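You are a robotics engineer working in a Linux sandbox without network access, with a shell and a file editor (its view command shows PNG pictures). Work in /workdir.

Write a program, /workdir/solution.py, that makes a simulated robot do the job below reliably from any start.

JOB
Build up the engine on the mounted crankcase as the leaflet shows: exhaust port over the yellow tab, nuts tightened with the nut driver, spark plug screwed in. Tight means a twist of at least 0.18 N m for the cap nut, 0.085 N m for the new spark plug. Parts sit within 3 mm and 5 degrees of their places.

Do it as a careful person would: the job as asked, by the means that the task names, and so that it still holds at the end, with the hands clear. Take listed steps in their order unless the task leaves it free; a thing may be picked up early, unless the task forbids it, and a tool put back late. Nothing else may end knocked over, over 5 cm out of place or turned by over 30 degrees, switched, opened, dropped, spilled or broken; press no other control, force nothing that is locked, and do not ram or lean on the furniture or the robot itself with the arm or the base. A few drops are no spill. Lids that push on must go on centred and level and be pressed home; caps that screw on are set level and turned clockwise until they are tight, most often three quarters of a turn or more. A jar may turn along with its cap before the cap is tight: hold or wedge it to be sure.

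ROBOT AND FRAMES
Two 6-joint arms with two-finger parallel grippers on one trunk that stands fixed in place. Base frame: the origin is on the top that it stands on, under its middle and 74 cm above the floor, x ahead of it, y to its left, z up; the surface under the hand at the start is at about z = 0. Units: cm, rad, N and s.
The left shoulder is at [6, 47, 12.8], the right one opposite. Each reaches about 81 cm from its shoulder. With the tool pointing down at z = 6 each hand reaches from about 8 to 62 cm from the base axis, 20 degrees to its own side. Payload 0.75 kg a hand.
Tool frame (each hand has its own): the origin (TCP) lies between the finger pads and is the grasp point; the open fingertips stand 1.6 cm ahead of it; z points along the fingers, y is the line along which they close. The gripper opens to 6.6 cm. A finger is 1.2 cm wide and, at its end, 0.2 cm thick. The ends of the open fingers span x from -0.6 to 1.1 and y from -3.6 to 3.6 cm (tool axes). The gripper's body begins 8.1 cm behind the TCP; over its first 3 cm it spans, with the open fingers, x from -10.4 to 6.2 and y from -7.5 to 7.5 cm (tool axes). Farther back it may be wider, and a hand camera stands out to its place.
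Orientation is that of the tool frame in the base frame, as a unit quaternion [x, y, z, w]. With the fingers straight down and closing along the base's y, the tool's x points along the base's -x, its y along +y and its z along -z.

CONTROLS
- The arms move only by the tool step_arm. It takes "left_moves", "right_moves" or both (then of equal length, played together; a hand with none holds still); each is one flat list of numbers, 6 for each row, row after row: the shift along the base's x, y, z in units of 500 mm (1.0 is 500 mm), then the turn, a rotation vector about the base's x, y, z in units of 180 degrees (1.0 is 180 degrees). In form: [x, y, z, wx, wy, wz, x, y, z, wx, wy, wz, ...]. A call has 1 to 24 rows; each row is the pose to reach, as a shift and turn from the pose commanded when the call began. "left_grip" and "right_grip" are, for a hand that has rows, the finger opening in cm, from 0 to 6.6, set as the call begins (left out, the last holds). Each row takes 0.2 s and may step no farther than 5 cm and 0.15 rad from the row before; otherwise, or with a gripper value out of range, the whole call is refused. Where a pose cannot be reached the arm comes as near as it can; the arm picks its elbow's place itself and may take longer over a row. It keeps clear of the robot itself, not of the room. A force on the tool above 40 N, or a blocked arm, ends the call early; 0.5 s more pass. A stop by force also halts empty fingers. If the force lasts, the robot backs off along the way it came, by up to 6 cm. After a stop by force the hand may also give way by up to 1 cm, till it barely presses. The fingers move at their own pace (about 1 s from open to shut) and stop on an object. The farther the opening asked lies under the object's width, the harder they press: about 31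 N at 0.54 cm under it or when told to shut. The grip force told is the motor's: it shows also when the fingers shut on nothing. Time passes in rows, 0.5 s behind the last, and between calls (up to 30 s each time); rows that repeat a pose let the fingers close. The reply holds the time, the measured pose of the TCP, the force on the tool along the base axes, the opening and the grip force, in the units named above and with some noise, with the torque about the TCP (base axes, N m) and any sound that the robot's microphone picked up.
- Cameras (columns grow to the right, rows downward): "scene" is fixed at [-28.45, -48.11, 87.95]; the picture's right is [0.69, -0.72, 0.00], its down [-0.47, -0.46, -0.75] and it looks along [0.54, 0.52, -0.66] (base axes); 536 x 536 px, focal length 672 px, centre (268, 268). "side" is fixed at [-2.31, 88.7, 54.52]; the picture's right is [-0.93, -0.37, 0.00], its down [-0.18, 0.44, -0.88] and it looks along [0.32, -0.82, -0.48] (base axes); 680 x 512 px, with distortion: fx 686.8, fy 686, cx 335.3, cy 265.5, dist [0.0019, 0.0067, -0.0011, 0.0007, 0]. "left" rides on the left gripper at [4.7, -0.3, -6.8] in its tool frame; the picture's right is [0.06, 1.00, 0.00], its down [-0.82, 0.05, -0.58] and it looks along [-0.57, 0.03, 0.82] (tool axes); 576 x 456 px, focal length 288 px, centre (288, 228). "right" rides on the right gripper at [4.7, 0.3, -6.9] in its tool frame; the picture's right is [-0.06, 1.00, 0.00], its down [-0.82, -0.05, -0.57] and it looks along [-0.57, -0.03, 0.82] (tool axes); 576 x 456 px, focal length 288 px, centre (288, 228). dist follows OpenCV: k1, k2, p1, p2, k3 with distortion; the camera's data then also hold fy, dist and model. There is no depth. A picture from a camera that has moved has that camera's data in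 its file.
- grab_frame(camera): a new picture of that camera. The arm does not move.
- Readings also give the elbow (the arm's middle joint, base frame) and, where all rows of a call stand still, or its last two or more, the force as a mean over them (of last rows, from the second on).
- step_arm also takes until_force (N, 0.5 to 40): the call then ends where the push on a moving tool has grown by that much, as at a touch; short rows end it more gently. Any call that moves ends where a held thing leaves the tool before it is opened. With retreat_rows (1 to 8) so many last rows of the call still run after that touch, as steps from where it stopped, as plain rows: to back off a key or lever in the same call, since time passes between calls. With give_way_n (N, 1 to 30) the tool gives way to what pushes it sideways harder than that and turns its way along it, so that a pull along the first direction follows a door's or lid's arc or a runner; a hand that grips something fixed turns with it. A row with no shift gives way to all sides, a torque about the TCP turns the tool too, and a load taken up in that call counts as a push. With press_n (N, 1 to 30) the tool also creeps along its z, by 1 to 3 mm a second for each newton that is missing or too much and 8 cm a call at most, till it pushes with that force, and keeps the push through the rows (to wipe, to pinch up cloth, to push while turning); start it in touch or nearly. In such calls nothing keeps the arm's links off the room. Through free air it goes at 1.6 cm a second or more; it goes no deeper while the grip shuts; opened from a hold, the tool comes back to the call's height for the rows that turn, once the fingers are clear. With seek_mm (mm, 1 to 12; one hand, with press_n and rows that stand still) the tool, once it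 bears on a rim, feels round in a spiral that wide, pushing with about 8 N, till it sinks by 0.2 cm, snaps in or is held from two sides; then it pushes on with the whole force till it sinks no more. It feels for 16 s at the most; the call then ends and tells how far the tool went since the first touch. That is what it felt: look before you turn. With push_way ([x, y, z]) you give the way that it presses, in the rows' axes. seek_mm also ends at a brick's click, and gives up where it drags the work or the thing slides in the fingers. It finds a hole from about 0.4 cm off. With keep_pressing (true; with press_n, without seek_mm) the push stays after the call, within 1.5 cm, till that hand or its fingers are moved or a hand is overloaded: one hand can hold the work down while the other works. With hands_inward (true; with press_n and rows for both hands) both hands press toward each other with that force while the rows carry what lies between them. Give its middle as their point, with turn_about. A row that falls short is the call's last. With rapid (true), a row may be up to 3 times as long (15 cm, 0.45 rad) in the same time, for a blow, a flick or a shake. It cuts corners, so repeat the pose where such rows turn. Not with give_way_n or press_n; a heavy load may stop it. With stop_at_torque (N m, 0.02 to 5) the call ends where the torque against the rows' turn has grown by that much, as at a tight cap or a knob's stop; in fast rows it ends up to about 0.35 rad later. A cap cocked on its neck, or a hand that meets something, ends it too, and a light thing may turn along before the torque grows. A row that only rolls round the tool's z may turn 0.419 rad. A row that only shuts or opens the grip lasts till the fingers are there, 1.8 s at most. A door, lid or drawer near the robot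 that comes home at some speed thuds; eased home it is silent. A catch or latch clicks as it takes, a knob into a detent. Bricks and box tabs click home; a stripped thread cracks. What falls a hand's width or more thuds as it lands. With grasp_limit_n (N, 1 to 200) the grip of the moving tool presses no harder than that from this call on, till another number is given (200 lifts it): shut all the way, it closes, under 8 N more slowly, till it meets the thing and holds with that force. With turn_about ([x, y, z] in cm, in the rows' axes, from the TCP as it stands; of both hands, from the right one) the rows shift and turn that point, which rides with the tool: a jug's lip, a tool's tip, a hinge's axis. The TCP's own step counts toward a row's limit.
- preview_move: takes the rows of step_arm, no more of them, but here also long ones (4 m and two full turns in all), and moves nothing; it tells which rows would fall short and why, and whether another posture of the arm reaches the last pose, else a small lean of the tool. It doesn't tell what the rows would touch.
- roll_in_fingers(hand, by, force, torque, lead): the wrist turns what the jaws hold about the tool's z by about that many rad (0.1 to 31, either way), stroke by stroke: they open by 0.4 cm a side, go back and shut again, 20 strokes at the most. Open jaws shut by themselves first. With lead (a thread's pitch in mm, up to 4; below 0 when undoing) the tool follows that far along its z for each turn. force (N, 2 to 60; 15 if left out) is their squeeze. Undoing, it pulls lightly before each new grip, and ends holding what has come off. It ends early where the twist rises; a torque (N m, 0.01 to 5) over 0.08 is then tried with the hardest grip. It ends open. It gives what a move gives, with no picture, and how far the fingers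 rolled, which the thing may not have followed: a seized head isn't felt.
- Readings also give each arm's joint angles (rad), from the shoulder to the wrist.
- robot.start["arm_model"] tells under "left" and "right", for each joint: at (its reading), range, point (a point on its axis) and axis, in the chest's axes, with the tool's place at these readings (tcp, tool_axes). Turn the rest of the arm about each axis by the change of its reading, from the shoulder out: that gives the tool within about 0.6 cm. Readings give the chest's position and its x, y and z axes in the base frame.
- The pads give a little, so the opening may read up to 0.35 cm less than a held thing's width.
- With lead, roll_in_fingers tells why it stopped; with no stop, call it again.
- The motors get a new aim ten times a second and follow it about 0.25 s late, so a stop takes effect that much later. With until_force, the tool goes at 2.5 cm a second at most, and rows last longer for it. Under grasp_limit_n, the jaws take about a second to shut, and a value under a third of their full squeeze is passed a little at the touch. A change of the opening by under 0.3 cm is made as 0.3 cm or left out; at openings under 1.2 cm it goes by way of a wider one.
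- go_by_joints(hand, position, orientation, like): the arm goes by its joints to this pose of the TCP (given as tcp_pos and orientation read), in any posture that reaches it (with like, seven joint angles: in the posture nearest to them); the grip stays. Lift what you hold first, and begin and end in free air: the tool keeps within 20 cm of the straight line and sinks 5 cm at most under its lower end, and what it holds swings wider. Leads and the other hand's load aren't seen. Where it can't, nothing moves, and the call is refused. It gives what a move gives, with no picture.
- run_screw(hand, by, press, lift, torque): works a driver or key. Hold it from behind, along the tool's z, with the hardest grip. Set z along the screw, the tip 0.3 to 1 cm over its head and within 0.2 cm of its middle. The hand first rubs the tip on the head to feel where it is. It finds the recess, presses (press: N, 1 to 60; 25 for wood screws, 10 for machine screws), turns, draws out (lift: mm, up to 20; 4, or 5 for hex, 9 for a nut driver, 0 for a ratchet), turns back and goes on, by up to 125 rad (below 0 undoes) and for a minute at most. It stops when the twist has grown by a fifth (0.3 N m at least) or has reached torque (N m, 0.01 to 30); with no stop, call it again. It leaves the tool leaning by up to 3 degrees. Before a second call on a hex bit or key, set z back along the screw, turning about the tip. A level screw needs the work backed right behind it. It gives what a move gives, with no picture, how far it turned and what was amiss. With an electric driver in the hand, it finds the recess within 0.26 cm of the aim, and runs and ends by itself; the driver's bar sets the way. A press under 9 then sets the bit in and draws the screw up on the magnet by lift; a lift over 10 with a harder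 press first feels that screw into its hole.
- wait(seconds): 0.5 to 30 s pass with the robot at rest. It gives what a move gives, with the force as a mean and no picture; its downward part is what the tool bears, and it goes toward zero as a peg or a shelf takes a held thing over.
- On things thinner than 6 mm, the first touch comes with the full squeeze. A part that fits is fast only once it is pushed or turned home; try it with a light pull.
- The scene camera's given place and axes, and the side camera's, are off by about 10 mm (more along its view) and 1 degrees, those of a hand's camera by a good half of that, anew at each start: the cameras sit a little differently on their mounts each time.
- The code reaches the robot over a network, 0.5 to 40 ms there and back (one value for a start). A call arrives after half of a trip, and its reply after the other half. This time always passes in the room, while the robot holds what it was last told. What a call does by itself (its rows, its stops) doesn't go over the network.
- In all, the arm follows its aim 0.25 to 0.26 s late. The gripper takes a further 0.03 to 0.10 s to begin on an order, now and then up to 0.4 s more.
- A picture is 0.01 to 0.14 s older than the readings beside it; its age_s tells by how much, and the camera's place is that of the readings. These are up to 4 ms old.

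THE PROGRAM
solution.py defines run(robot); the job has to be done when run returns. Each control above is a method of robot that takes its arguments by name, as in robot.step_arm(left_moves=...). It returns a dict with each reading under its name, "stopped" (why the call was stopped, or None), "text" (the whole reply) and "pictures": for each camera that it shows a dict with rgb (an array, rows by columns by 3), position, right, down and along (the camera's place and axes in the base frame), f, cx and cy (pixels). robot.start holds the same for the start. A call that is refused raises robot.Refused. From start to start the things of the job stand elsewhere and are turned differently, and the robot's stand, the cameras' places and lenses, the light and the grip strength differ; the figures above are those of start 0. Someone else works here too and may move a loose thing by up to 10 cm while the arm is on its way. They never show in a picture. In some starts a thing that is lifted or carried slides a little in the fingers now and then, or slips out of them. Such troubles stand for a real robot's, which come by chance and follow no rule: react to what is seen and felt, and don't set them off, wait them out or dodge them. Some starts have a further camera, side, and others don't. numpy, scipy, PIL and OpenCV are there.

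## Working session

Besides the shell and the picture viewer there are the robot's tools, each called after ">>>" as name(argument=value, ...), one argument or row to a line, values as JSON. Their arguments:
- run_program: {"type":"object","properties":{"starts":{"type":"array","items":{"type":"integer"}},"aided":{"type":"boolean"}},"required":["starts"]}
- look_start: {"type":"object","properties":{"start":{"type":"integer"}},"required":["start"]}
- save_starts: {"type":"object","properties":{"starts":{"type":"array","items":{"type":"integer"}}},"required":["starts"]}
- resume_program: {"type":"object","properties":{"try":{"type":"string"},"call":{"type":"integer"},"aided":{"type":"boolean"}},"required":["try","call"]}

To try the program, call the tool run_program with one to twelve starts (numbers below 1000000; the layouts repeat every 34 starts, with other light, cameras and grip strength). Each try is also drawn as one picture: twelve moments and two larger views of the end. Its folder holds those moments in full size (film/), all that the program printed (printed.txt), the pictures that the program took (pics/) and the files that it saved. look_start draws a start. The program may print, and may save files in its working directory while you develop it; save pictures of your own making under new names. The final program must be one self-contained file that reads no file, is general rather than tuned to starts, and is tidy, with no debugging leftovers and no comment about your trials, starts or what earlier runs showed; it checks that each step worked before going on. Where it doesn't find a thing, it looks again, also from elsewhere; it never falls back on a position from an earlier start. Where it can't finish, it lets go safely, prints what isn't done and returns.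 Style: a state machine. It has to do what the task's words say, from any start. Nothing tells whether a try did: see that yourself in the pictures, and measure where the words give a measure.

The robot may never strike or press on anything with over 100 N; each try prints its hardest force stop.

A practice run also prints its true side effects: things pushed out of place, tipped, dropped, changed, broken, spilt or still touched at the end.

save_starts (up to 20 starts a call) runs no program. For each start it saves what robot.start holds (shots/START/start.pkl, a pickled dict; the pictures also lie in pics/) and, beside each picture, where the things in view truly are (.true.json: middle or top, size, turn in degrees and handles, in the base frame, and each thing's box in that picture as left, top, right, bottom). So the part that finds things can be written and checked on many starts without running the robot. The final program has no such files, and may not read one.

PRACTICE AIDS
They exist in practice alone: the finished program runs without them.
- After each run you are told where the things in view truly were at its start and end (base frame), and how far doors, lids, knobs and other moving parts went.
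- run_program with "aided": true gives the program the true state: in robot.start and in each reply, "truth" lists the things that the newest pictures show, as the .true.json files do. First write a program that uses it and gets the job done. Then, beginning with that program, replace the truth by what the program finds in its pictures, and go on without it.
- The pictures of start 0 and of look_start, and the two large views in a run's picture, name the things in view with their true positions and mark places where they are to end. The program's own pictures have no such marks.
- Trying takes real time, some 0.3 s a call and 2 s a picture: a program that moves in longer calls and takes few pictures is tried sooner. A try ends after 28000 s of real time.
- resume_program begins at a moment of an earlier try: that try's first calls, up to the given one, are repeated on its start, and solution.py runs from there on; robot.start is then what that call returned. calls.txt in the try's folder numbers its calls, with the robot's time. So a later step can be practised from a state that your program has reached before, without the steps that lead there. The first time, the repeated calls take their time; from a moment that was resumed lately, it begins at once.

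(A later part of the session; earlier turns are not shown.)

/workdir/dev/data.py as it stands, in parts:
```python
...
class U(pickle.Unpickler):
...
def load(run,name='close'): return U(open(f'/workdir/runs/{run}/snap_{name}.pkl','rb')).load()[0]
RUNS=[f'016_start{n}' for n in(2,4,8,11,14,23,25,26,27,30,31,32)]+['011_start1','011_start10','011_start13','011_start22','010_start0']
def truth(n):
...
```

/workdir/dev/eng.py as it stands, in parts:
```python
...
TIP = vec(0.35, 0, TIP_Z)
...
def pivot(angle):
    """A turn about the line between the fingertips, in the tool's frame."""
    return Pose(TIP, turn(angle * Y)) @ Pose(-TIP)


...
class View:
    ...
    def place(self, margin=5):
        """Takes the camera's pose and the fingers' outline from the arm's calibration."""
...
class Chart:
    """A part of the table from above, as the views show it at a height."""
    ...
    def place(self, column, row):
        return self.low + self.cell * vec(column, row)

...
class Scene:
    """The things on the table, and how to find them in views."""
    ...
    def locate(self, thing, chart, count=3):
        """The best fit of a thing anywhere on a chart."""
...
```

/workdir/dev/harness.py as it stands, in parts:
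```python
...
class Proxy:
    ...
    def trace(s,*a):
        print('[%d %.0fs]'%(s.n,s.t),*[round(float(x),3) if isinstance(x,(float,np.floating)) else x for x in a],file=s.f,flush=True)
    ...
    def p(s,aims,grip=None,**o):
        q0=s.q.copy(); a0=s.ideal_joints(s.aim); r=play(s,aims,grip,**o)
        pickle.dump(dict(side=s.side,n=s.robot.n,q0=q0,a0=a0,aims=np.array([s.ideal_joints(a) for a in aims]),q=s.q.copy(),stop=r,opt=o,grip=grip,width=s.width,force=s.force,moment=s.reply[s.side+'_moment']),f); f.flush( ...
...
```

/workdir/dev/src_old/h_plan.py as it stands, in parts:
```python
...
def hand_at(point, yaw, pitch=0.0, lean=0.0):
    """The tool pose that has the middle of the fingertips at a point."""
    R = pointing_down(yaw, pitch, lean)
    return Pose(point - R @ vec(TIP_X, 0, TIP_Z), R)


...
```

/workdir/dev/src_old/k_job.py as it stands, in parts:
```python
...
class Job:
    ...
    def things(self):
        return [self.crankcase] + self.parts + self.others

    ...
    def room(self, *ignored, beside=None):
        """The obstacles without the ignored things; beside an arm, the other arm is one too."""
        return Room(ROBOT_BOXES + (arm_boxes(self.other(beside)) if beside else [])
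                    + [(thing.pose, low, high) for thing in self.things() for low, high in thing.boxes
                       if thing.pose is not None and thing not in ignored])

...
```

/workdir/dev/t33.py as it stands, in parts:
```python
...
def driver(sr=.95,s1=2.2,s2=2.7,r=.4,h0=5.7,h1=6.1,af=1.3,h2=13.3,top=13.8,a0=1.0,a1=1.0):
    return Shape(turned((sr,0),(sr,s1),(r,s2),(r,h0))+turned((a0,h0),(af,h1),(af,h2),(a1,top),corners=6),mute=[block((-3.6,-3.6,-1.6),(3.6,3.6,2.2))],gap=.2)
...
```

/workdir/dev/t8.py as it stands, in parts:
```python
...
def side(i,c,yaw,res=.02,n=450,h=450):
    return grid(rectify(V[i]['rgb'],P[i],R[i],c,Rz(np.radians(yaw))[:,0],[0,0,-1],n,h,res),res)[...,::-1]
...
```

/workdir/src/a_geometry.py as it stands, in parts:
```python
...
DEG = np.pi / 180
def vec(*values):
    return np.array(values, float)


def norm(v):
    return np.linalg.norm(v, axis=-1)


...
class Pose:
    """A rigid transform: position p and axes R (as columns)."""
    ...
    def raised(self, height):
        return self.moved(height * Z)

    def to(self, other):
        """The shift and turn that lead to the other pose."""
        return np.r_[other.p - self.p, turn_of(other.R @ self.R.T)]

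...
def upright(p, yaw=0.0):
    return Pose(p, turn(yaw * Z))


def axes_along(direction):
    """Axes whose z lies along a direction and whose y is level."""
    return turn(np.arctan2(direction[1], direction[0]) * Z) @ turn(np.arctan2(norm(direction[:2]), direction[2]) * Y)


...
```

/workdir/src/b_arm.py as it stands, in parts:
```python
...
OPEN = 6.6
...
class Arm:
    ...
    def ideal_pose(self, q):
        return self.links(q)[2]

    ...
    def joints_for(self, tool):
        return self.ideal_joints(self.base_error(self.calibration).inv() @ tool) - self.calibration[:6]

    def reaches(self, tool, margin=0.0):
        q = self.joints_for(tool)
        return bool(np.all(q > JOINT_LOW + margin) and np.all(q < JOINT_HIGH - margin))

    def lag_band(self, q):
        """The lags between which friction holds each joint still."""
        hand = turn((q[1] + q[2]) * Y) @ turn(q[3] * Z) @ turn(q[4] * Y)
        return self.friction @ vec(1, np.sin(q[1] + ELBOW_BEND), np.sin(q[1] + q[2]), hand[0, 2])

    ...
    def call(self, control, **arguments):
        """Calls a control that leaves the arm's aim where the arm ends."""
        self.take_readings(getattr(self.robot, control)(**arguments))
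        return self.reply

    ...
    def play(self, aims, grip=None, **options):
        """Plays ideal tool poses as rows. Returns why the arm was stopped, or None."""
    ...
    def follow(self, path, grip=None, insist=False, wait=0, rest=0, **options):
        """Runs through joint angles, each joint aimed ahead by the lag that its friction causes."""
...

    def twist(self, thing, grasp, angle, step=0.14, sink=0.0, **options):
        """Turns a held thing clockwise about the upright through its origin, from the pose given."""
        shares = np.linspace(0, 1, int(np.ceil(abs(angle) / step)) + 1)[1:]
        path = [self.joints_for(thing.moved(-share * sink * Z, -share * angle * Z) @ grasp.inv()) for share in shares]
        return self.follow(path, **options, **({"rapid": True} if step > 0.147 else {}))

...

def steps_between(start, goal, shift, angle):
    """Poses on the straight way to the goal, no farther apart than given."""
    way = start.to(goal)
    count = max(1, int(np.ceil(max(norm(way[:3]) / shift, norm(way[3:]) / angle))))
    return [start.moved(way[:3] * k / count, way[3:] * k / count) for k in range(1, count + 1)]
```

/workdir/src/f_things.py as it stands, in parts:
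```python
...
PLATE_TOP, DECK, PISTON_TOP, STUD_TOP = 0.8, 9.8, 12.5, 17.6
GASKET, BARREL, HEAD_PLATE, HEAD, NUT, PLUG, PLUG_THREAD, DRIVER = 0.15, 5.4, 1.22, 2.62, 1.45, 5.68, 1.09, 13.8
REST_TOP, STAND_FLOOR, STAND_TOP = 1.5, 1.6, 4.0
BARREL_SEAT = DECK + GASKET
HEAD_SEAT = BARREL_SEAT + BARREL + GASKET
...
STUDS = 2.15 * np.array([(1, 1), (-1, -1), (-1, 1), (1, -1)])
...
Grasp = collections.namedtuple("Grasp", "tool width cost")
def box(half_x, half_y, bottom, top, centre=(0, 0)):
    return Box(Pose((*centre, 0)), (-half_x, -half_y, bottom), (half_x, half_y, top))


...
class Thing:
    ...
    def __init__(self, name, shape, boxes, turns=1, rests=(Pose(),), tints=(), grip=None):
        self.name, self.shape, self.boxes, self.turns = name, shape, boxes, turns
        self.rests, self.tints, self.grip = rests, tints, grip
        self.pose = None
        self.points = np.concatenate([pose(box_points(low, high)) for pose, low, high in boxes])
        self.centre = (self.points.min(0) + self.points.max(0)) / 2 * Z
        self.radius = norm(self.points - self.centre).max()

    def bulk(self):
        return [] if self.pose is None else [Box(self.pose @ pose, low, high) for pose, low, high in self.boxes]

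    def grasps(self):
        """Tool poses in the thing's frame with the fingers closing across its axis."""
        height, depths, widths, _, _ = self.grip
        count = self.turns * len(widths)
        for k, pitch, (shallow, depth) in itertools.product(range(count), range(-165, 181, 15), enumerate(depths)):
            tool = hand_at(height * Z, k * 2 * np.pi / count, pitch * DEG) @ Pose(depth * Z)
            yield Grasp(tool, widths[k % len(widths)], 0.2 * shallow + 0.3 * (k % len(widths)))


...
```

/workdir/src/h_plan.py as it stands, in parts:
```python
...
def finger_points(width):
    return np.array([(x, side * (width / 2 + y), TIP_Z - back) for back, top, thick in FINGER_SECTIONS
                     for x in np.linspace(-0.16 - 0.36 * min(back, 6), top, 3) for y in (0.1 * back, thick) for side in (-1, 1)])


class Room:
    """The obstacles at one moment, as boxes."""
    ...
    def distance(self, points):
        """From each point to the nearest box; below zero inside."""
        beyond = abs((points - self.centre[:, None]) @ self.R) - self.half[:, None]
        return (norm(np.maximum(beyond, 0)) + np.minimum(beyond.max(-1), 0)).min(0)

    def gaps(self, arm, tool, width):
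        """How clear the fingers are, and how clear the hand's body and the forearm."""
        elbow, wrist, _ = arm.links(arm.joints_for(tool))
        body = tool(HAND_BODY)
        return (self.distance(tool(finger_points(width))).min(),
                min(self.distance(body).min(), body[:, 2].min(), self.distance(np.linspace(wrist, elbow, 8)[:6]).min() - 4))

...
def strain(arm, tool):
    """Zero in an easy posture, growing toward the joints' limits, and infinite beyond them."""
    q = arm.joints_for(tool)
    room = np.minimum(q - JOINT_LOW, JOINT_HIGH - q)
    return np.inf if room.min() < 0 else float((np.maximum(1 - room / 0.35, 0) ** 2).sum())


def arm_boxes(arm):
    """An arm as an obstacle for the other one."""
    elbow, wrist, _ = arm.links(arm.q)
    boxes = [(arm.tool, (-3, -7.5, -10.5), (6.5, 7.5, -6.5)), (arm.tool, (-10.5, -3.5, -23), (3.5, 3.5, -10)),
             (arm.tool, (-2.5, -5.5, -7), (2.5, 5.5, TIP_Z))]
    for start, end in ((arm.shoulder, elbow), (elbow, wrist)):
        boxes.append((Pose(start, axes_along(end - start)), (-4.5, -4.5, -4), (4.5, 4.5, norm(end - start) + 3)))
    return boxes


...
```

```bash
cd /workdir && python3 - <<'EOF'
def sub(f,a,b):
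    s=open(f).read(); assert a in s,(f,a); open(f,'w').write(s.replace(a,b,1))
s=open('src/b_arm.py').read()
i=s.index('    def twist('); j=s.index('def steps_between(')
s=s[:i]+'''    def twist(self, tool, centre, angle, step=0.14, sink=0.0, **options):
        """Turns the hand from a pose, clockwise about the upright through a point; it eases in and out."""
        count = int(np.ceil(abs(angle) / step))
        shares = np.linspace(0, 1, count + 1)[1:]
        if count > 1 and step > 0.15:
            shares = np.r_[0.35 / count, (shares[:-1] + shares[1:]) / 2 - 0.15 / count, 1 - 0.25 / count, 1]
        path = [self.joints_for(about(centre, -share * angle, -share * sink) @ tool) for share in shares]
        return self.follow(path, **options, **({"rapid": True} if step > 0.15 else {}))

    def press(self, force, **options):
        """Creeps down till it pushes with the force."""
        self.play([self.aim] * 2, press_n=force, push_way=[0, 0, -1], **options)
        self.anchor()

    def anchor(self):
        """Makes the arm's aim known again after a stop, or a control that moved it by itself."""
        aim, before = self.ideal_pose(self.q + self.lag_band(self.q).mean(0)), self.tool
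        self.call("go_by_joints", hand=self.side, position=(aim.p - self.bias).tolist(),
                  orientation=Rotation.from_matrix(aim.R).as_quat().tolist(), like=list(self.reply[self.side + "_joint angles"]))
        self.aim = aim
        trace("   anchor", before.to(self.tool)[:3], before.to(self.tool)[3:] / DEG)

    def set_grip(self, width, force=None):
        options = {} if force is None else {"grasp_limit_n": force}
        self.play([self.aim] * (1 if force is None else 5), width, **options)


'''+s[j:]
open('src/b_arm.py','w').write(s)
sub('src/a_geometry.py','''def axes_along(''','''def about(centre, angle, rise=0.0):
    """A turn about the upright through a point."""
    return upright(centre + rise * Z, angle) @ Pose(-centre)


def axes_along(''')
sub('src/f_things.py','''        for k, pitch, (shallow, depth) in itertools.product(range(count), range(-165, 181, 15), enumerate(depths)):
            tool = hand_at(height * Z, k * 2 * np.pi / count, pitch * DEG) @ Pose(depth * Z)
            yield Grasp(tool, widths[k % len(widths)], 0.2 * shallow + 0.3 * (k % len(widths)))
''','''        for k, (shallow, depth) in itertools.product(range(count), enumerate(depths)):
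            yaw, kind = k * 2 * np.pi / count, k % len(widths)
            for pitch in range(-165, 181, 15):
                yield Grasp(hand_at(height * Z, yaw, pitch * DEG) @ Pose(depth * Z), widths[kind], 0.4 * shallow + 0.3 * kind)
            if self.small:
                for lean in (-np.pi / 2, np.pi / 2):
                    yield Grasp(hand_at(self.centre, yaw, 0, lean) @ Pose(depth * Z), 2 * self.centre[2], 1 + 0.4 * shallow)
''')
sub('src/f_things.py','''        self.radius = norm(self.points - self.centre).max()
''','''        self.radius = norm(self.points - self.centre).max()
        self.small = self.radius < 2
''')
sub('src/f_things.py','"""Tool poses in the thing\'s frame with the fingers closing across its axis."""','"""Tool poses in the thing\'s frame. The fingers close across its axis, or on a small thing\'s ends."""')
sub('src/h_plan.py','''def arm_boxes(arm):''','''def over(arm, tool, height):
    """The pose above that of an empty hand, pitched as far as the arm needs to get there."""
    poses = (tool.raised(height) @ pivot(pitch * DEG) for pitch in (0, -8, 8, -16, 16, -24, 24, -34, 34, -45, 45))
    return next((pose for pose in poses if height == 0 or arm.reaches(pose, 0.07)), tool.raised(height))


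def arm_boxes(arm):''')
EOF
cat > src/j_plan.py <<'EOF'


# ----------------------------------------------------------------------------- choosing a hand and a grasp

Plan = collections.namedtuple("Plan", "cost arm grasp seat")
HOVER, LOOSE = 2.0, 0.7


class Place:
    """Where a thing is to go: poses on a base, which it enters from above over a depth, some with a twist."""

    def __init__(self, base, poses, depth=0.0, twist=0.0):
        self.base, self.poses, self.depth, self.twist = base, poses, depth, twist

    def seats(self):
        return [(self.base.pose if self.base else Pose()) @ pose for pose in self.poses]


def seats_round(point, count):
    return [upright(point, k * 2 * np.pi / count) for k in range(count)]


def rise_over(thing, tool):
    """How far the hand has to rise for its fingertips to be over a thing."""
    return thing.pose(thing.points)[:, 2].max() - tool(finger_points(0))[:, 2].min()


class Planner:
    """Weighs the ways to take a thing and to put it down among the other things."""

    def __init__(self, scene, arms, thing):
        self.arms, self.thing, self.known = arms, thing, {}
        self.room = Room(scene.bulk(thing) + [box(200, 200, -9, 0)])

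    def effort(self, arm, poses, width, touch=0.0):
        """How awkward some poses of the hand are; infinite if it can't take one of them."""
        cost = np.mean([strain(arm, pose) for pose in poses])
        if cost < np.inf:
            fingers, body = np.min([self.room.gaps(arm, pose, width) for pose in poses], 0)
            if fingers > 0.02 - touch and body > 0.5:
                return cost + max(0, 1 - fingers / 0.35) + 2 * max(0, 1 - body / 2.5)
        return np.inf

    def taking(self, arm, grasp, pose, lift):
        tool = pose @ grasp.tool
        if tool.R[2, 2] > -0.45 or not arm.reaches(tool) or not arm.reaches(tool.raised(lift)):
            return np.inf
        rise = pose(self.thing.points)[:, 2].max() - tool(TIP)[2]
        poses = [over(arm, tool, height) for height in (0, 1, rise / 2 + 1, rise + HOVER)]
        return grasp.cost + 3 * (1 + tool.R[2, 2]) + self.effort(arm, poses, self.thing.grip.opening)

    def putting(self, arm, grasp, place, seat):
        """The cost of setting the thing on a seat with a grasp."""
        tool = seat @ grasp.tool
        key = (arm.side, *np.round(np.r_[tool.p, tool.R.ravel()], 2))
        if key not in self.known:
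            poses = [tool.raised(place.depth + HOVER), tool.raised(place.depth), tool]
            poses += [about(seat.p, -share * place.twist) @ tool for share in (0.5, 1) if place.twist]
            blind = max(0, -tool.R[2, 0] - 0.2)
            self.known[key] = np.inf if tool.R[2, 2] > -0.1 or not all(arm.reaches(pose) for pose in poses) else \
                2 * (1 + tool.R[2, 2]) + 2 * blind + self.effort(arm, poses, min(OPEN, grasp.width + LOOSE), touch=0.15)
        return self.known[key]

    def best_seat(self, arm, grasp, place):
        return min(((self.putting(arm, grasp, place, seat), seat) for seat in place.seats()), key=lambda item: item[0])

    def transfer(self, pose, place, lift):
        """The best plan for one hand to take the thing from a pose to a place, or None."""
        options = [(grasp.cost + 3 * (1 + (pose.R @ grasp.tool.R)[2, 2]), grasp) for grasp in self.thing.grasps()]
        best = Plan(np.inf, None, None, None)
        for (least, grasp), arm in itertools.product(sorted(options, key=lambda item: item[0]), self.arms):
            if least < best.cost and any((seat.R @ grasp.tool.R)[2, 2] < -0.1 for seat in place.seats()):
                cost = self.taking(arm, grasp, pose, lift)
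                if cost < best.cost:
                    more, seat = self.best_seat(arm, grasp, place)
                    best = min(best, Plan(cost + more, arm, grasp, seat), key=lambda plan: plan.cost)
        return best if best.arm else None

    def free_places(self, near):
        """Clear places on the table that both hands reach, in each way that the thing can rest."""
        spots = [vec(x, y, 0) for x in range(12, 48, 3) for y in range(-24, 25, 3)]
        spots = [spot for spot in spots if self.room.distance(np.array([spot + 0.1 * Z]), skip=1)[0] > self.thing.radius + 4]
        for spot in sorted(spots, key=lambda spot: norm(spot - near) + abs(spot[1]))[:40:8]:
            for rest in self.thing.rests[:2]:
                centred = Pose(-rest(self.thing.centre) * (1, 1, 0)) @ rest
                yield [turned_round @ centred for turned_round in seats_round(spot, 8)]

    def relay(self, pose, place, lift):
        """A plan that takes the thing to a spot on the table from which it can go to the place, or None."""
        for poses in self.free_places(pose.p):
            if self.transfer(pose, Place(None, poses), lift):
                onward = [(plan.cost, stop) for stop in poses for plan in [self.transfer(stop, place, HOVER)] if plan]
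                for _, stop in sorted(onward, key=lambda item: item[0]):
                    plan = self.transfer(pose, Place(None, [stop]), lift)
                    if plan:
                        return plan
        return None

    def strokes(self, pose):
        """The hand and the grasp that turn the thing farthest where it stands: (arm, first tool pose, angle, grasp)."""
        height, depths, widths, opening, _ = self.thing.grip
        best = (-np.inf,)
        for arm, pitch in itertools.product(self.arms, (0, -15, -30, -45, -60)):
            grasp = Grasp(hand_at(height * Z, 0, pitch * DEG) @ Pose(depths[0] * Z), widths[0], 0)
            run, last = [], None
            for yaw in np.arange(720, 0, -10) * DEG:
                tool = upright(pose.p, yaw) @ grasp.tool
                q = arm.joints_for(tool)
                if not arm.reaches(tool, 0.07) or self.effort(arm, [tool], opening) == np.inf:
                    run = []
                    continue
                run, last = (run if run and abs(q - last).max() < 0.6 else []) + [tool], q
                merit = (len(run) - 1) * 10 + pitch
                if merit > best[0]:
                    best = (merit, arm, run[0], (len(run) - 1) * 10 * DEG, grasp)
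        return best[1:]
EOF
python3 - <<'EOF'
def sub(f,a,b):
    s=open(f).read(); assert a in s,(f,a); open(f,'w').write(s.replace(a,b,1))
sub('/workdir/src/j_plan.py','''        self.room = Room(scene.bulk(thing) + [box(200, 200, -9, 0)])
''','''        self.things, self.room = Room(scene.bulk(thing)), Room(scene.bulk(thing) + [box(200, 200, -9, 0)])
''')
sub('/workdir/src/j_plan.py','self.room.distance(np.array([spot + 0.1 * Z]), skip=1)[0]','self.things.distance(spot[None])[0]')
EOF
cd dev && cat > v3.py <<'EOF'
from data import *
def build_scene(run):
    n=int(run.split('t')[-1]); old=U(open(f'scene_{run}.pkl','rb')).load(); sc=Scene()
    for a,b in zip(sc.things,old.things): a.pose=b.pose
    job=load(run,'close' if run in RUNS[:15] else 'survey')
    for th,L in getattr(job,'close',{}).items():
        if th.name!='cap nut' or not L: continue
        nut=min(sc.nuts,key=lambda n:norm(n.pose.p-th.pose.p)); lead=nut.pose.p; r=nut.rests; nut.rests=[r[round(th.truth['tilt']/90)]]
        f=sc.locate(nut,Chart(L,lead[:2]-2.2,lead[:2]+2.2,.05),2); nut.rests=r
        if f: nut.pose=f.pose
    return sc,job.arms
def show(name,sc,arms,th,pl,lift):
    t0=time.time(); P=Planner(sc,arms,th); p=P.transfer(th.pose,pl,lift); tag=''
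    if not p: p=P.relay(th.pose,pl,lift); tag='RELAY '
    if not p: return f'{name} NONE {time.time()-t0:.0f}s'
    a=th.pose@p.grasp.tool; b=p.seat@p.grasp.tool; ang=lambda t:np.sign(t.R[2,0]+1e-3)*np.arccos(-t.R[2,2])/DEG
    return f'{name} {tag}{p.arm.side[0]} {p.cost:.1f} {ang(a):.0f}>{ang(b):.0f} g{p.grasp.cost:.1f} {time.time()-t0:.0f}s'
if __name__=='__main__':
  for run in RUNS[int(sys.argv[1]):int(sys.argv[2])]:
    sc,arms=build_scene(run); out=[]; c=sc.crankcase
    for th,z,k in((sc.gaskets[0],DECK+.45,4),(sc.barrel,BARREL_SEAT,1),(sc.gaskets[1],HEAD_SEAT+.3,4),(sc.head,HEAD_SEAT,4)):
        pl=Place(c,seats_round(z*Z,k),STUD_TOP-z); out.append(show(th.name[:6],sc,arms,th,pl,2)); th.pose=pl.seats()[0]
    for nut,s in zip(sc.nuts,STUDS):
        pl=Place(c,seats_round(np.r_[s,STUD_TOP-.25],24),.3,60*DEG); out.append(show('N'+'ULD'[round(nut.pose.tilt/1.57)],sc,arms,nut,pl,2)); nut.pose=pl.seats()[0]
    for nut in sc.nuts:
        pl=Place(nut,seats_round(0*Z,6),1.45,60*DEG); out.append(show('D',sc,arms,sc.driver,pl,3.5)); sc.driver.pose=pl.seats()[0]
        s=Planner(sc,arms,sc.driver).strokes(sc.driver.pose.raised(-.65)); out[-1]+=f' [{s[0].side[0]} {s[2]/DEG:.0f} {np.arccos(-s[1].R[2,2])/DEG:.0f}]'; nut.pose=nut.pose.raised(-.65); sc.driver.pose=sc.driver.pose.raised(-.65)
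    pl=Place(sc.stand,seats_round(STAND_FLOOR*Z,6),2.4); out.append(show('back',sc,arms,sc.driver,pl,2.6)); sc.driver.pose=pl.seats()[0]
    pl=Place(sc.head,seats_round((HEAD-.25)*Z,24),.3,60*DEG); out.append(show('P',sc,arms,sc.plug,pl,2))
    s=Planner(sc,arms,sc.plug).strokes(pl.seats()[0].raised(-.85)); out[-1]+=f' [{s[0].side[0]} {s[2]/DEG:.0f} {np.arccos(-s[1].R[2,2])/DEG:.0f}]'
    print(run[9:],*out,sep=' | ',flush=True)
EOF
(timeout 550 python3 v3.py 0 8 > o1.txt 2>&1 & timeout 550 python3 v3.py 8 17 > o2.txt 2>&1; wait); cat o1.txt o2.txt
```

```text
2 | base g l 1.2 15>15 g0.0 0s | barrel r 0.2 15>15 g0.0 0s | head g l 0.4 15>15 g0.0 0s | head l 0.3 15>15 g0.0 0s | NU r 2.0 0>0 g0.4 2s | NU r 0.6 0>0 g0.0 1s | NU r 1.1 0>0 g0.0 2s | NU r 3.6 -45>-45 g0.4 3s | D r 0.4 -15>-15 g0.0 0s [r 160 30] | D r 0.4 -15>-15 g0.0 0s [r 310 0] | D r 0.3 -15>-15 g0.0 0s [r 310 0] | D r 0.3 -15>-15 g0.0 0s [r 320 0] | back r 0.1 -0>-0 g0.0 0s | P l 2.0 -30>60 g0.3 1s [r 320 0]
4 | base g l 1.3 -15>-15 g0.0 0s | barrel l 0.0 0>0 g0.0 0s | head g l 0.1 -0>0 g0.0 0s | head l 0.0 0>-0 g0.0 0s | NU r 1.1 -15>-15 g0.0 1s | NU l 1.5 15>15 g0.4 3s | NU l 2.4 -15>-15 g0.0 3s | NU r 2.8 45>45 g0.4 3s | D r 0.9 30>30 g0.0 0s [l 320 0] | D l 0.3 -15>-15 g0.0 0s [l 310 0] | D l 0.2 15>15 g0.0 0s [l 320 0] | D l 0.3 -15>-15 g0.0 0s [l 170 15] | back r 0.3 15>15 g0.0 0s | P r 1.9 -15>75 g0.3 1s [l 320 0]
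8 | base g l 1.1 15>15 g0.0 0s | barrel l 0.0 0>-0 g0.0 0s | head g l 0.1 0>0 g0.0 0s | head l 0.0 0>-0 g0.0 0s | NU l 0.9 15>15 g0.0 2s | NL r 4.5 -45>45 g1.1 1s | NU r 2.8 -15>-15 g0.7 2s | NU l 0.9 15>15 g0.0 2s | D r 1.5 45>45 g0.0 0s [l 320 0] | D l 0.1 0>0 g0.0 0s [l 320 0] | D l 0.1 -0>0 g0.0 0s [l 320 0] | D l 0.1 0>0 g0.0 0s [l 320 0] | back r 0.3 -15>-15 g0.0 0s | P l 2.2 -15>75 g0.3 1s [l 310 0]
11 | base g l 2.1 30>30 g0.0 0s | barrel r 0.0 0>-0 g0.0 0s | head g l 0.9 30>30 g0.0 0s | head l 0.7 30>30 g0.0 0s | NU r 0.6 0>-0 g0.0 1s | NU r 0.6 0>-0 g0.0 1s | NU r 0.9 15>15 g0.0 2s | NU r 2.8 45>45 g0.4 3s | D r 0.3 -15>-15 g0.0 0s [r 320 0] | D r 0.3 15>15 g0.0 0s [r 310 0] | D r 0.3 -15>-15 g0.0 0s [r 320 0] | D r 0.2 -0>0 g0.0 0s [r 320 0] | back r 0.2 0>0 g0.0 0s | P r 2.2 -15>75 g0.3 1s [r 310 0]
14 | base g l 1.1 15>15 g0.0 0s | barrel l 0.3 -15>-15 g0.0 0s | head g l 0.2 0>0 g0.0 0s | head l 0.1 0>0 g0.0 0s | NU r 2.3 30>30 g0.8 2s | NU r 0.8 0>0 g0.0 1s | NL l 3.1 -30>60 g0.7 2s | NL RELAY r 2.6 30>30 g1.8 10s | D r 2.6 -45>-45 g0.0 0s [l 170 30] | D l 0.5 -15>-15 g0.0 0s [l 150 30] | D l 0.3 -15>-15 g0.0 0s [l 320 0] | D r 1.3 -30>-30 g0.0 0s [r 130 30] | back r 0.8 30>30 g0.0 0s | P r 1.9 -15>75 g0.3 0s [l 320 0]
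23 | base g l 1.0 15>15 g0.0 0s | barrel l 0.2 15>15 g0.0 0s | head g l 0.3 15>15 g0.0 0s | head l 0.2 15>15 g0.0 0s | NU r 2.2 30>30 g0.4 2s | NU r 0.7 0>0 g0.0 1s | ND RELAY r 5.2 -45>45 g1.1 24s | NU r 1.4 15>15 g0.0 2s | D r 2.5 -45>-45 g0.0 0s [l 170 30] | D l 0.6 -15>-15 g0.0 0s [l 150 30] | D l 0.3 -15>-15 g0.0 0s [l 320 0] | D r 1.3 -30>-30 g0.0 0s [r 130 30] | back r 0.7 30>30 g0.0 0s | P r 1.8 -30>60 g0.3 0s [l 320 0]
25 | base g l 1.1 15>15 g0.0 0s | barrel l 0.5 -15>-15 g0.0 0s | head g l 0.1 0>0 g0.0 0s | head l 0.0 0>0 g0.0 0s | NU r 2.8 -30>-30 g0.8 2s | NL r 3.2 -15>75 g0.7 1s | NU r 2.4 30>30 g0.8 3s | NU l 0.8 0>0 g0.0 1s | D RELAY r 0.0 0>0 g0.0 1s [l 310 0] | D l 0.3 -15>-15 g0.0 0s [l 320 0] | D l 0.2 -0>-0 g0.0 0s [l 320 0] | D l 0.3 -15>-15 g0.0 0s [l 170 15] | back r 1.4 -30>-30 g0.0 0s | P r 2.0 -15>75 g0.3 0s [l 320 0]
26 | base g l 2.2 30>30 g0.0 0s | barrel l 0.8 30>30 g0.0 0s | head g l 1.1 30>30 g0.0 0s | head r 0.2 15>15 g0.0 0s | NU r 0.6 0>-0 g0.0 1s | NU r 0.9 -15>-15 g0.0 2s | NU r 3.6 30>30 g1.1 3s | NU r 0.6 0>-0 g0.0 1s | D r 0.3 -15>-15 g0.0 0s [r 320 0] | D r 0.2 15>15 g0.0 0s [r 320 0] | D r 0.3 -15>-15 g0.0 0s [r 310 0] | D r 0.1 -0>0 g0.0 0s [r 320 0] | back r 0.1 0>-0 g0.0 0s | P RELAY r 1.9 15>15 g0.3 6s [r 320 0]
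27 | base g l 1.2 15>15 g0.0 0s | barrel l 0.0 0>0 g0.0 0s | head g l 0.1 0>-0 g0.0 0s | head l 0.0 0>-0 g0.0 0s | NL r 5.8 -45>45 g1.1 1s | NU l 0.6 0>0 g0.0 1s | NU r 1.0 0>0 g0.0 1s | NU r 0.6 0>-0 g0.0 1s | D r 1.3 -30>-30 g0.0 0s [l 310 0] | D l 0.3 -15>-15 g0.0 0s [l 320 0] | D l 0.2 15>15 g0.0 0s [l 320 0] | D l 0.3 -15>-15 g0.0 0s [r 170 15] | back r 0.2 15>15 g0.0 0s | P r 1.9 -15>75 g0.3 1s [l 320 0]
30 | base g l 1.3 -15>-15 g0.0 0s | barrel r 0.3 0>-0 g0.0 0s | head g l 0.5 -15>-15 g0.0 0s | head l 0.4 -15>-15 g0.0 0s | NL RELAY r 5.0 -45>-45 g1.1 8s | NU r 0.6 0>0 g0.0 1s | NU r 0.6 0>-0 g0.0 1s | NU r 1.0 15>15 g0.0 1s | D r 0.0 0>0 g0.0 0s [r 320 0] | D r 0.1 0>0 g0.0 0s [r 320 0] | D r 0.1 0>0 g0.0 0s [r 320 0] | D r 0.1 -0>0 g0.0 0s [r 310 0] | back r 0.0 -0>-0 g0.0 0s | P r 2.0 -15>75 g0.3 1s [r 320 0]
31 | base g l 1.2 15>15 g0.0 0s | barrel l 0.0 0>-0 g0.0 0s | head g l 0.1 0>-0 g0.0 0s | head l 0.2 15>15 g0.0 0s | NU l 0.6 0>0 g0.0 1s | NU r 0.7 0>0 g0.0 1s | NU r 1.3 -15>-15 g0.0 2s | NU l 2.6 30>30 g0.8 3s | D r 1.5 45>45 g0.0 0s [l 320 0] | D l 0.2 0>0 g0.0 0s [l 320 0] | D l 0.1 -0>0 g0.0 0s [l 320 0] | D l 0.2 0>0 g0.0 0s [l 310 0] | back r 0.3 -15>-15 g0.0 0s | P l 2.2 -15>75 g0.3 1s [l 310 0]
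32 | base g l 1.2 15>15 g0.0 0s | barrel l 0.8 30>30 g0.0 0s | head g l 0.5 15>15 g0.0 0s | head l 0.3 -15>-15 g0.0 0s | NU r 1.1 15>15 g0.0 1s | NU r 0.6 0>-0 g0.0 1s | NU r 1.5 15>15 g0.3 2s | ND NONE 6s | D r 0.3 -15>-15 g0.0 0s [r 170 30] | D r 0.3 -15>-15 g0.0 0s [r 310 0] | D r 0.3 -15>-15 g0.0 0s [r 320 0] | D r 0.3 -15>-15 g0.0 0s [r 320 0] | back r 0.0 -0>-0 g0.0 0s | P r 2.2 -30>60 g0.3 1s [r 310 0]
1 | base g l 1.2 15>15 g0.0 0s | barrel r 0.2 15>15 g0.0 0s | head g l 0.2 -0>0 g0.0 0s | head l 0.1 0>0 g0.0 0s | NU r 1.7 15>15 g0.0 1s | NU r 1.5 -15>-15 g0.0 1s | NL r 3.9 -45>45 g1.1 1s | NU l 3.1 30>30 g1.1 2s | D r 2.5 -45>-45 g0.0 0s [l 170 30] | D l 0.6 -15>-15 g0.0 0s [r 170 45] | D l 0.3 -15>-15 g0.0 0s [l 320 0] | D r 1.3 -30>-30 g0.0 0s [r 140 30] | back r 0.3 -15>-15 g0.0 0s | P r 3.7 -15>75 g0.3 1s [l 320 0]
10 | base g l 2.3 30>30 g0.0 0s | barrel r 0.0 -0>-0 g0.0 0s | head g l 1.1 30>30 g0.0 0s | head r 0.4 0>0 g0.0 0s | NU r 0.9 0>-0 g0.0 1s | NU l 2.4 30>30 g0.8 3s | NU r 0.6 0>0 g0.0 1s | NU r 1.0 15>15 g0.0 2s | D r 0.3 -15>-15 g0.0 0s [r 320 0] | D r 0.3 -15>-15 g0.0 0s [r 310 0] | D r 0.2 -0>0 g0.0 0s [r 310 0] | D r 0.1 -0>0 g0.0 0s [r 320 0] | back r 0.1 0>0 g0.0 0s | P r 2.0 -30>60 g0.3 1s [r 320 0]
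13 | base g l 2.1 30>30 g0.0 0s | barrel r 0.0 -0>-0 g0.0 0s | head g l 1.0 30>30 g0.0 0s | head l 0.7 30>30 g0.0 0s | NU r 2.3 0>-0 g0.7 2s | NU r 0.6 0>-0 g0.0 1s | NU r 0.6 0>0 g0.0 1s | NU r 0.6 0>-0 g0.0 1s | D r 0.3 -15>-15 g0.0 0s [r 310 0] | D r 0.3 15>15 g0.0 0s [r 320 0] | D r 0.3 -15>-15 g0.0 0s [r 320 0] | D r 0.2 -0>0 g0.0 0s [r 310 0] | back r 0.2 0>0 g0.0 0s | P r 1.9 -15>75 g0.3 0s [r 320 0]
22 | base g l 1.3 -15>-15 g0.0 0s | barrel r 1.4 15>15 g0.0 0s | head g l 0.3 0>-0 g0.0 0s | head l 0.2 15>15 g0.0 0s | NU r 0.6 0>-0 g0.0 1s | NU r 0.6 0>-0 g0.0 1s | NU r 0.6 0>-0 g0.0 1s | NU r 3.0 30>30 g0.8 3s | D r 0.3 -15>-15 g0.0 0s [r 320 0] | D r 0.3 -15>-15 g0.0 0s [r 320 0] | D r 0.3 -15>-15 g0.0 0s [l 320 0] | D r 0.1 -0>-0 g0.0 0s [r 320 0] | back r 0.1 -0>0 g0.0 0s | P r 1.9 -15>75 g0.3 1s [l 320 0]
0 | base g l 1.0 15>15 g0.0 0s | barrel l 0.0 0>0 g0.0 0s | head g l 0.1 0>0 g0.0 0s | head l 0.2 15>15 g0.0 0s | NU l 1.0 15>15 g0.0 2s | NU r 1.2 -15>-15 g0.0 1s | NU r 2.6 -30>-30 g0.8 2s | NU l 0.6 0>-0 g0.0 1s | D RELAY r 0.0 0>0 g0.0 1s [l 320 0] | D l 0.3 -15>-15 g0.0 0s [l 320 0] | D l 0.3 -15>-15 g0.0 0s [l 320 0] | D l 0.3 -15>-15 g0.0 0s [l 160 15] | back r 1.4 -30>-30 g0.0 0s | P l 2.0 -30>60 g0.3 1s [l 320 0]
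```

```bash
cd /workdir && python3 - <<'EOF'
import cv2,numpy as np
im=cv2.imread('shots/0/pics/000_scene.png'); print(im.shape)
im=im[100:380,310:536]; cv2.imwrite('view/a.png',cv2.resize(im,None,fx=4,fy=4,interpolation=cv2.INTER_CUBIC))
EOF
ls view pics | head -30
```

```text
(536, 536, 3)
pics:

view:
a.png
leaf.png
m.png
m2.png
m3.png
scenes0.png
scenes1.png
scenes2.png
```

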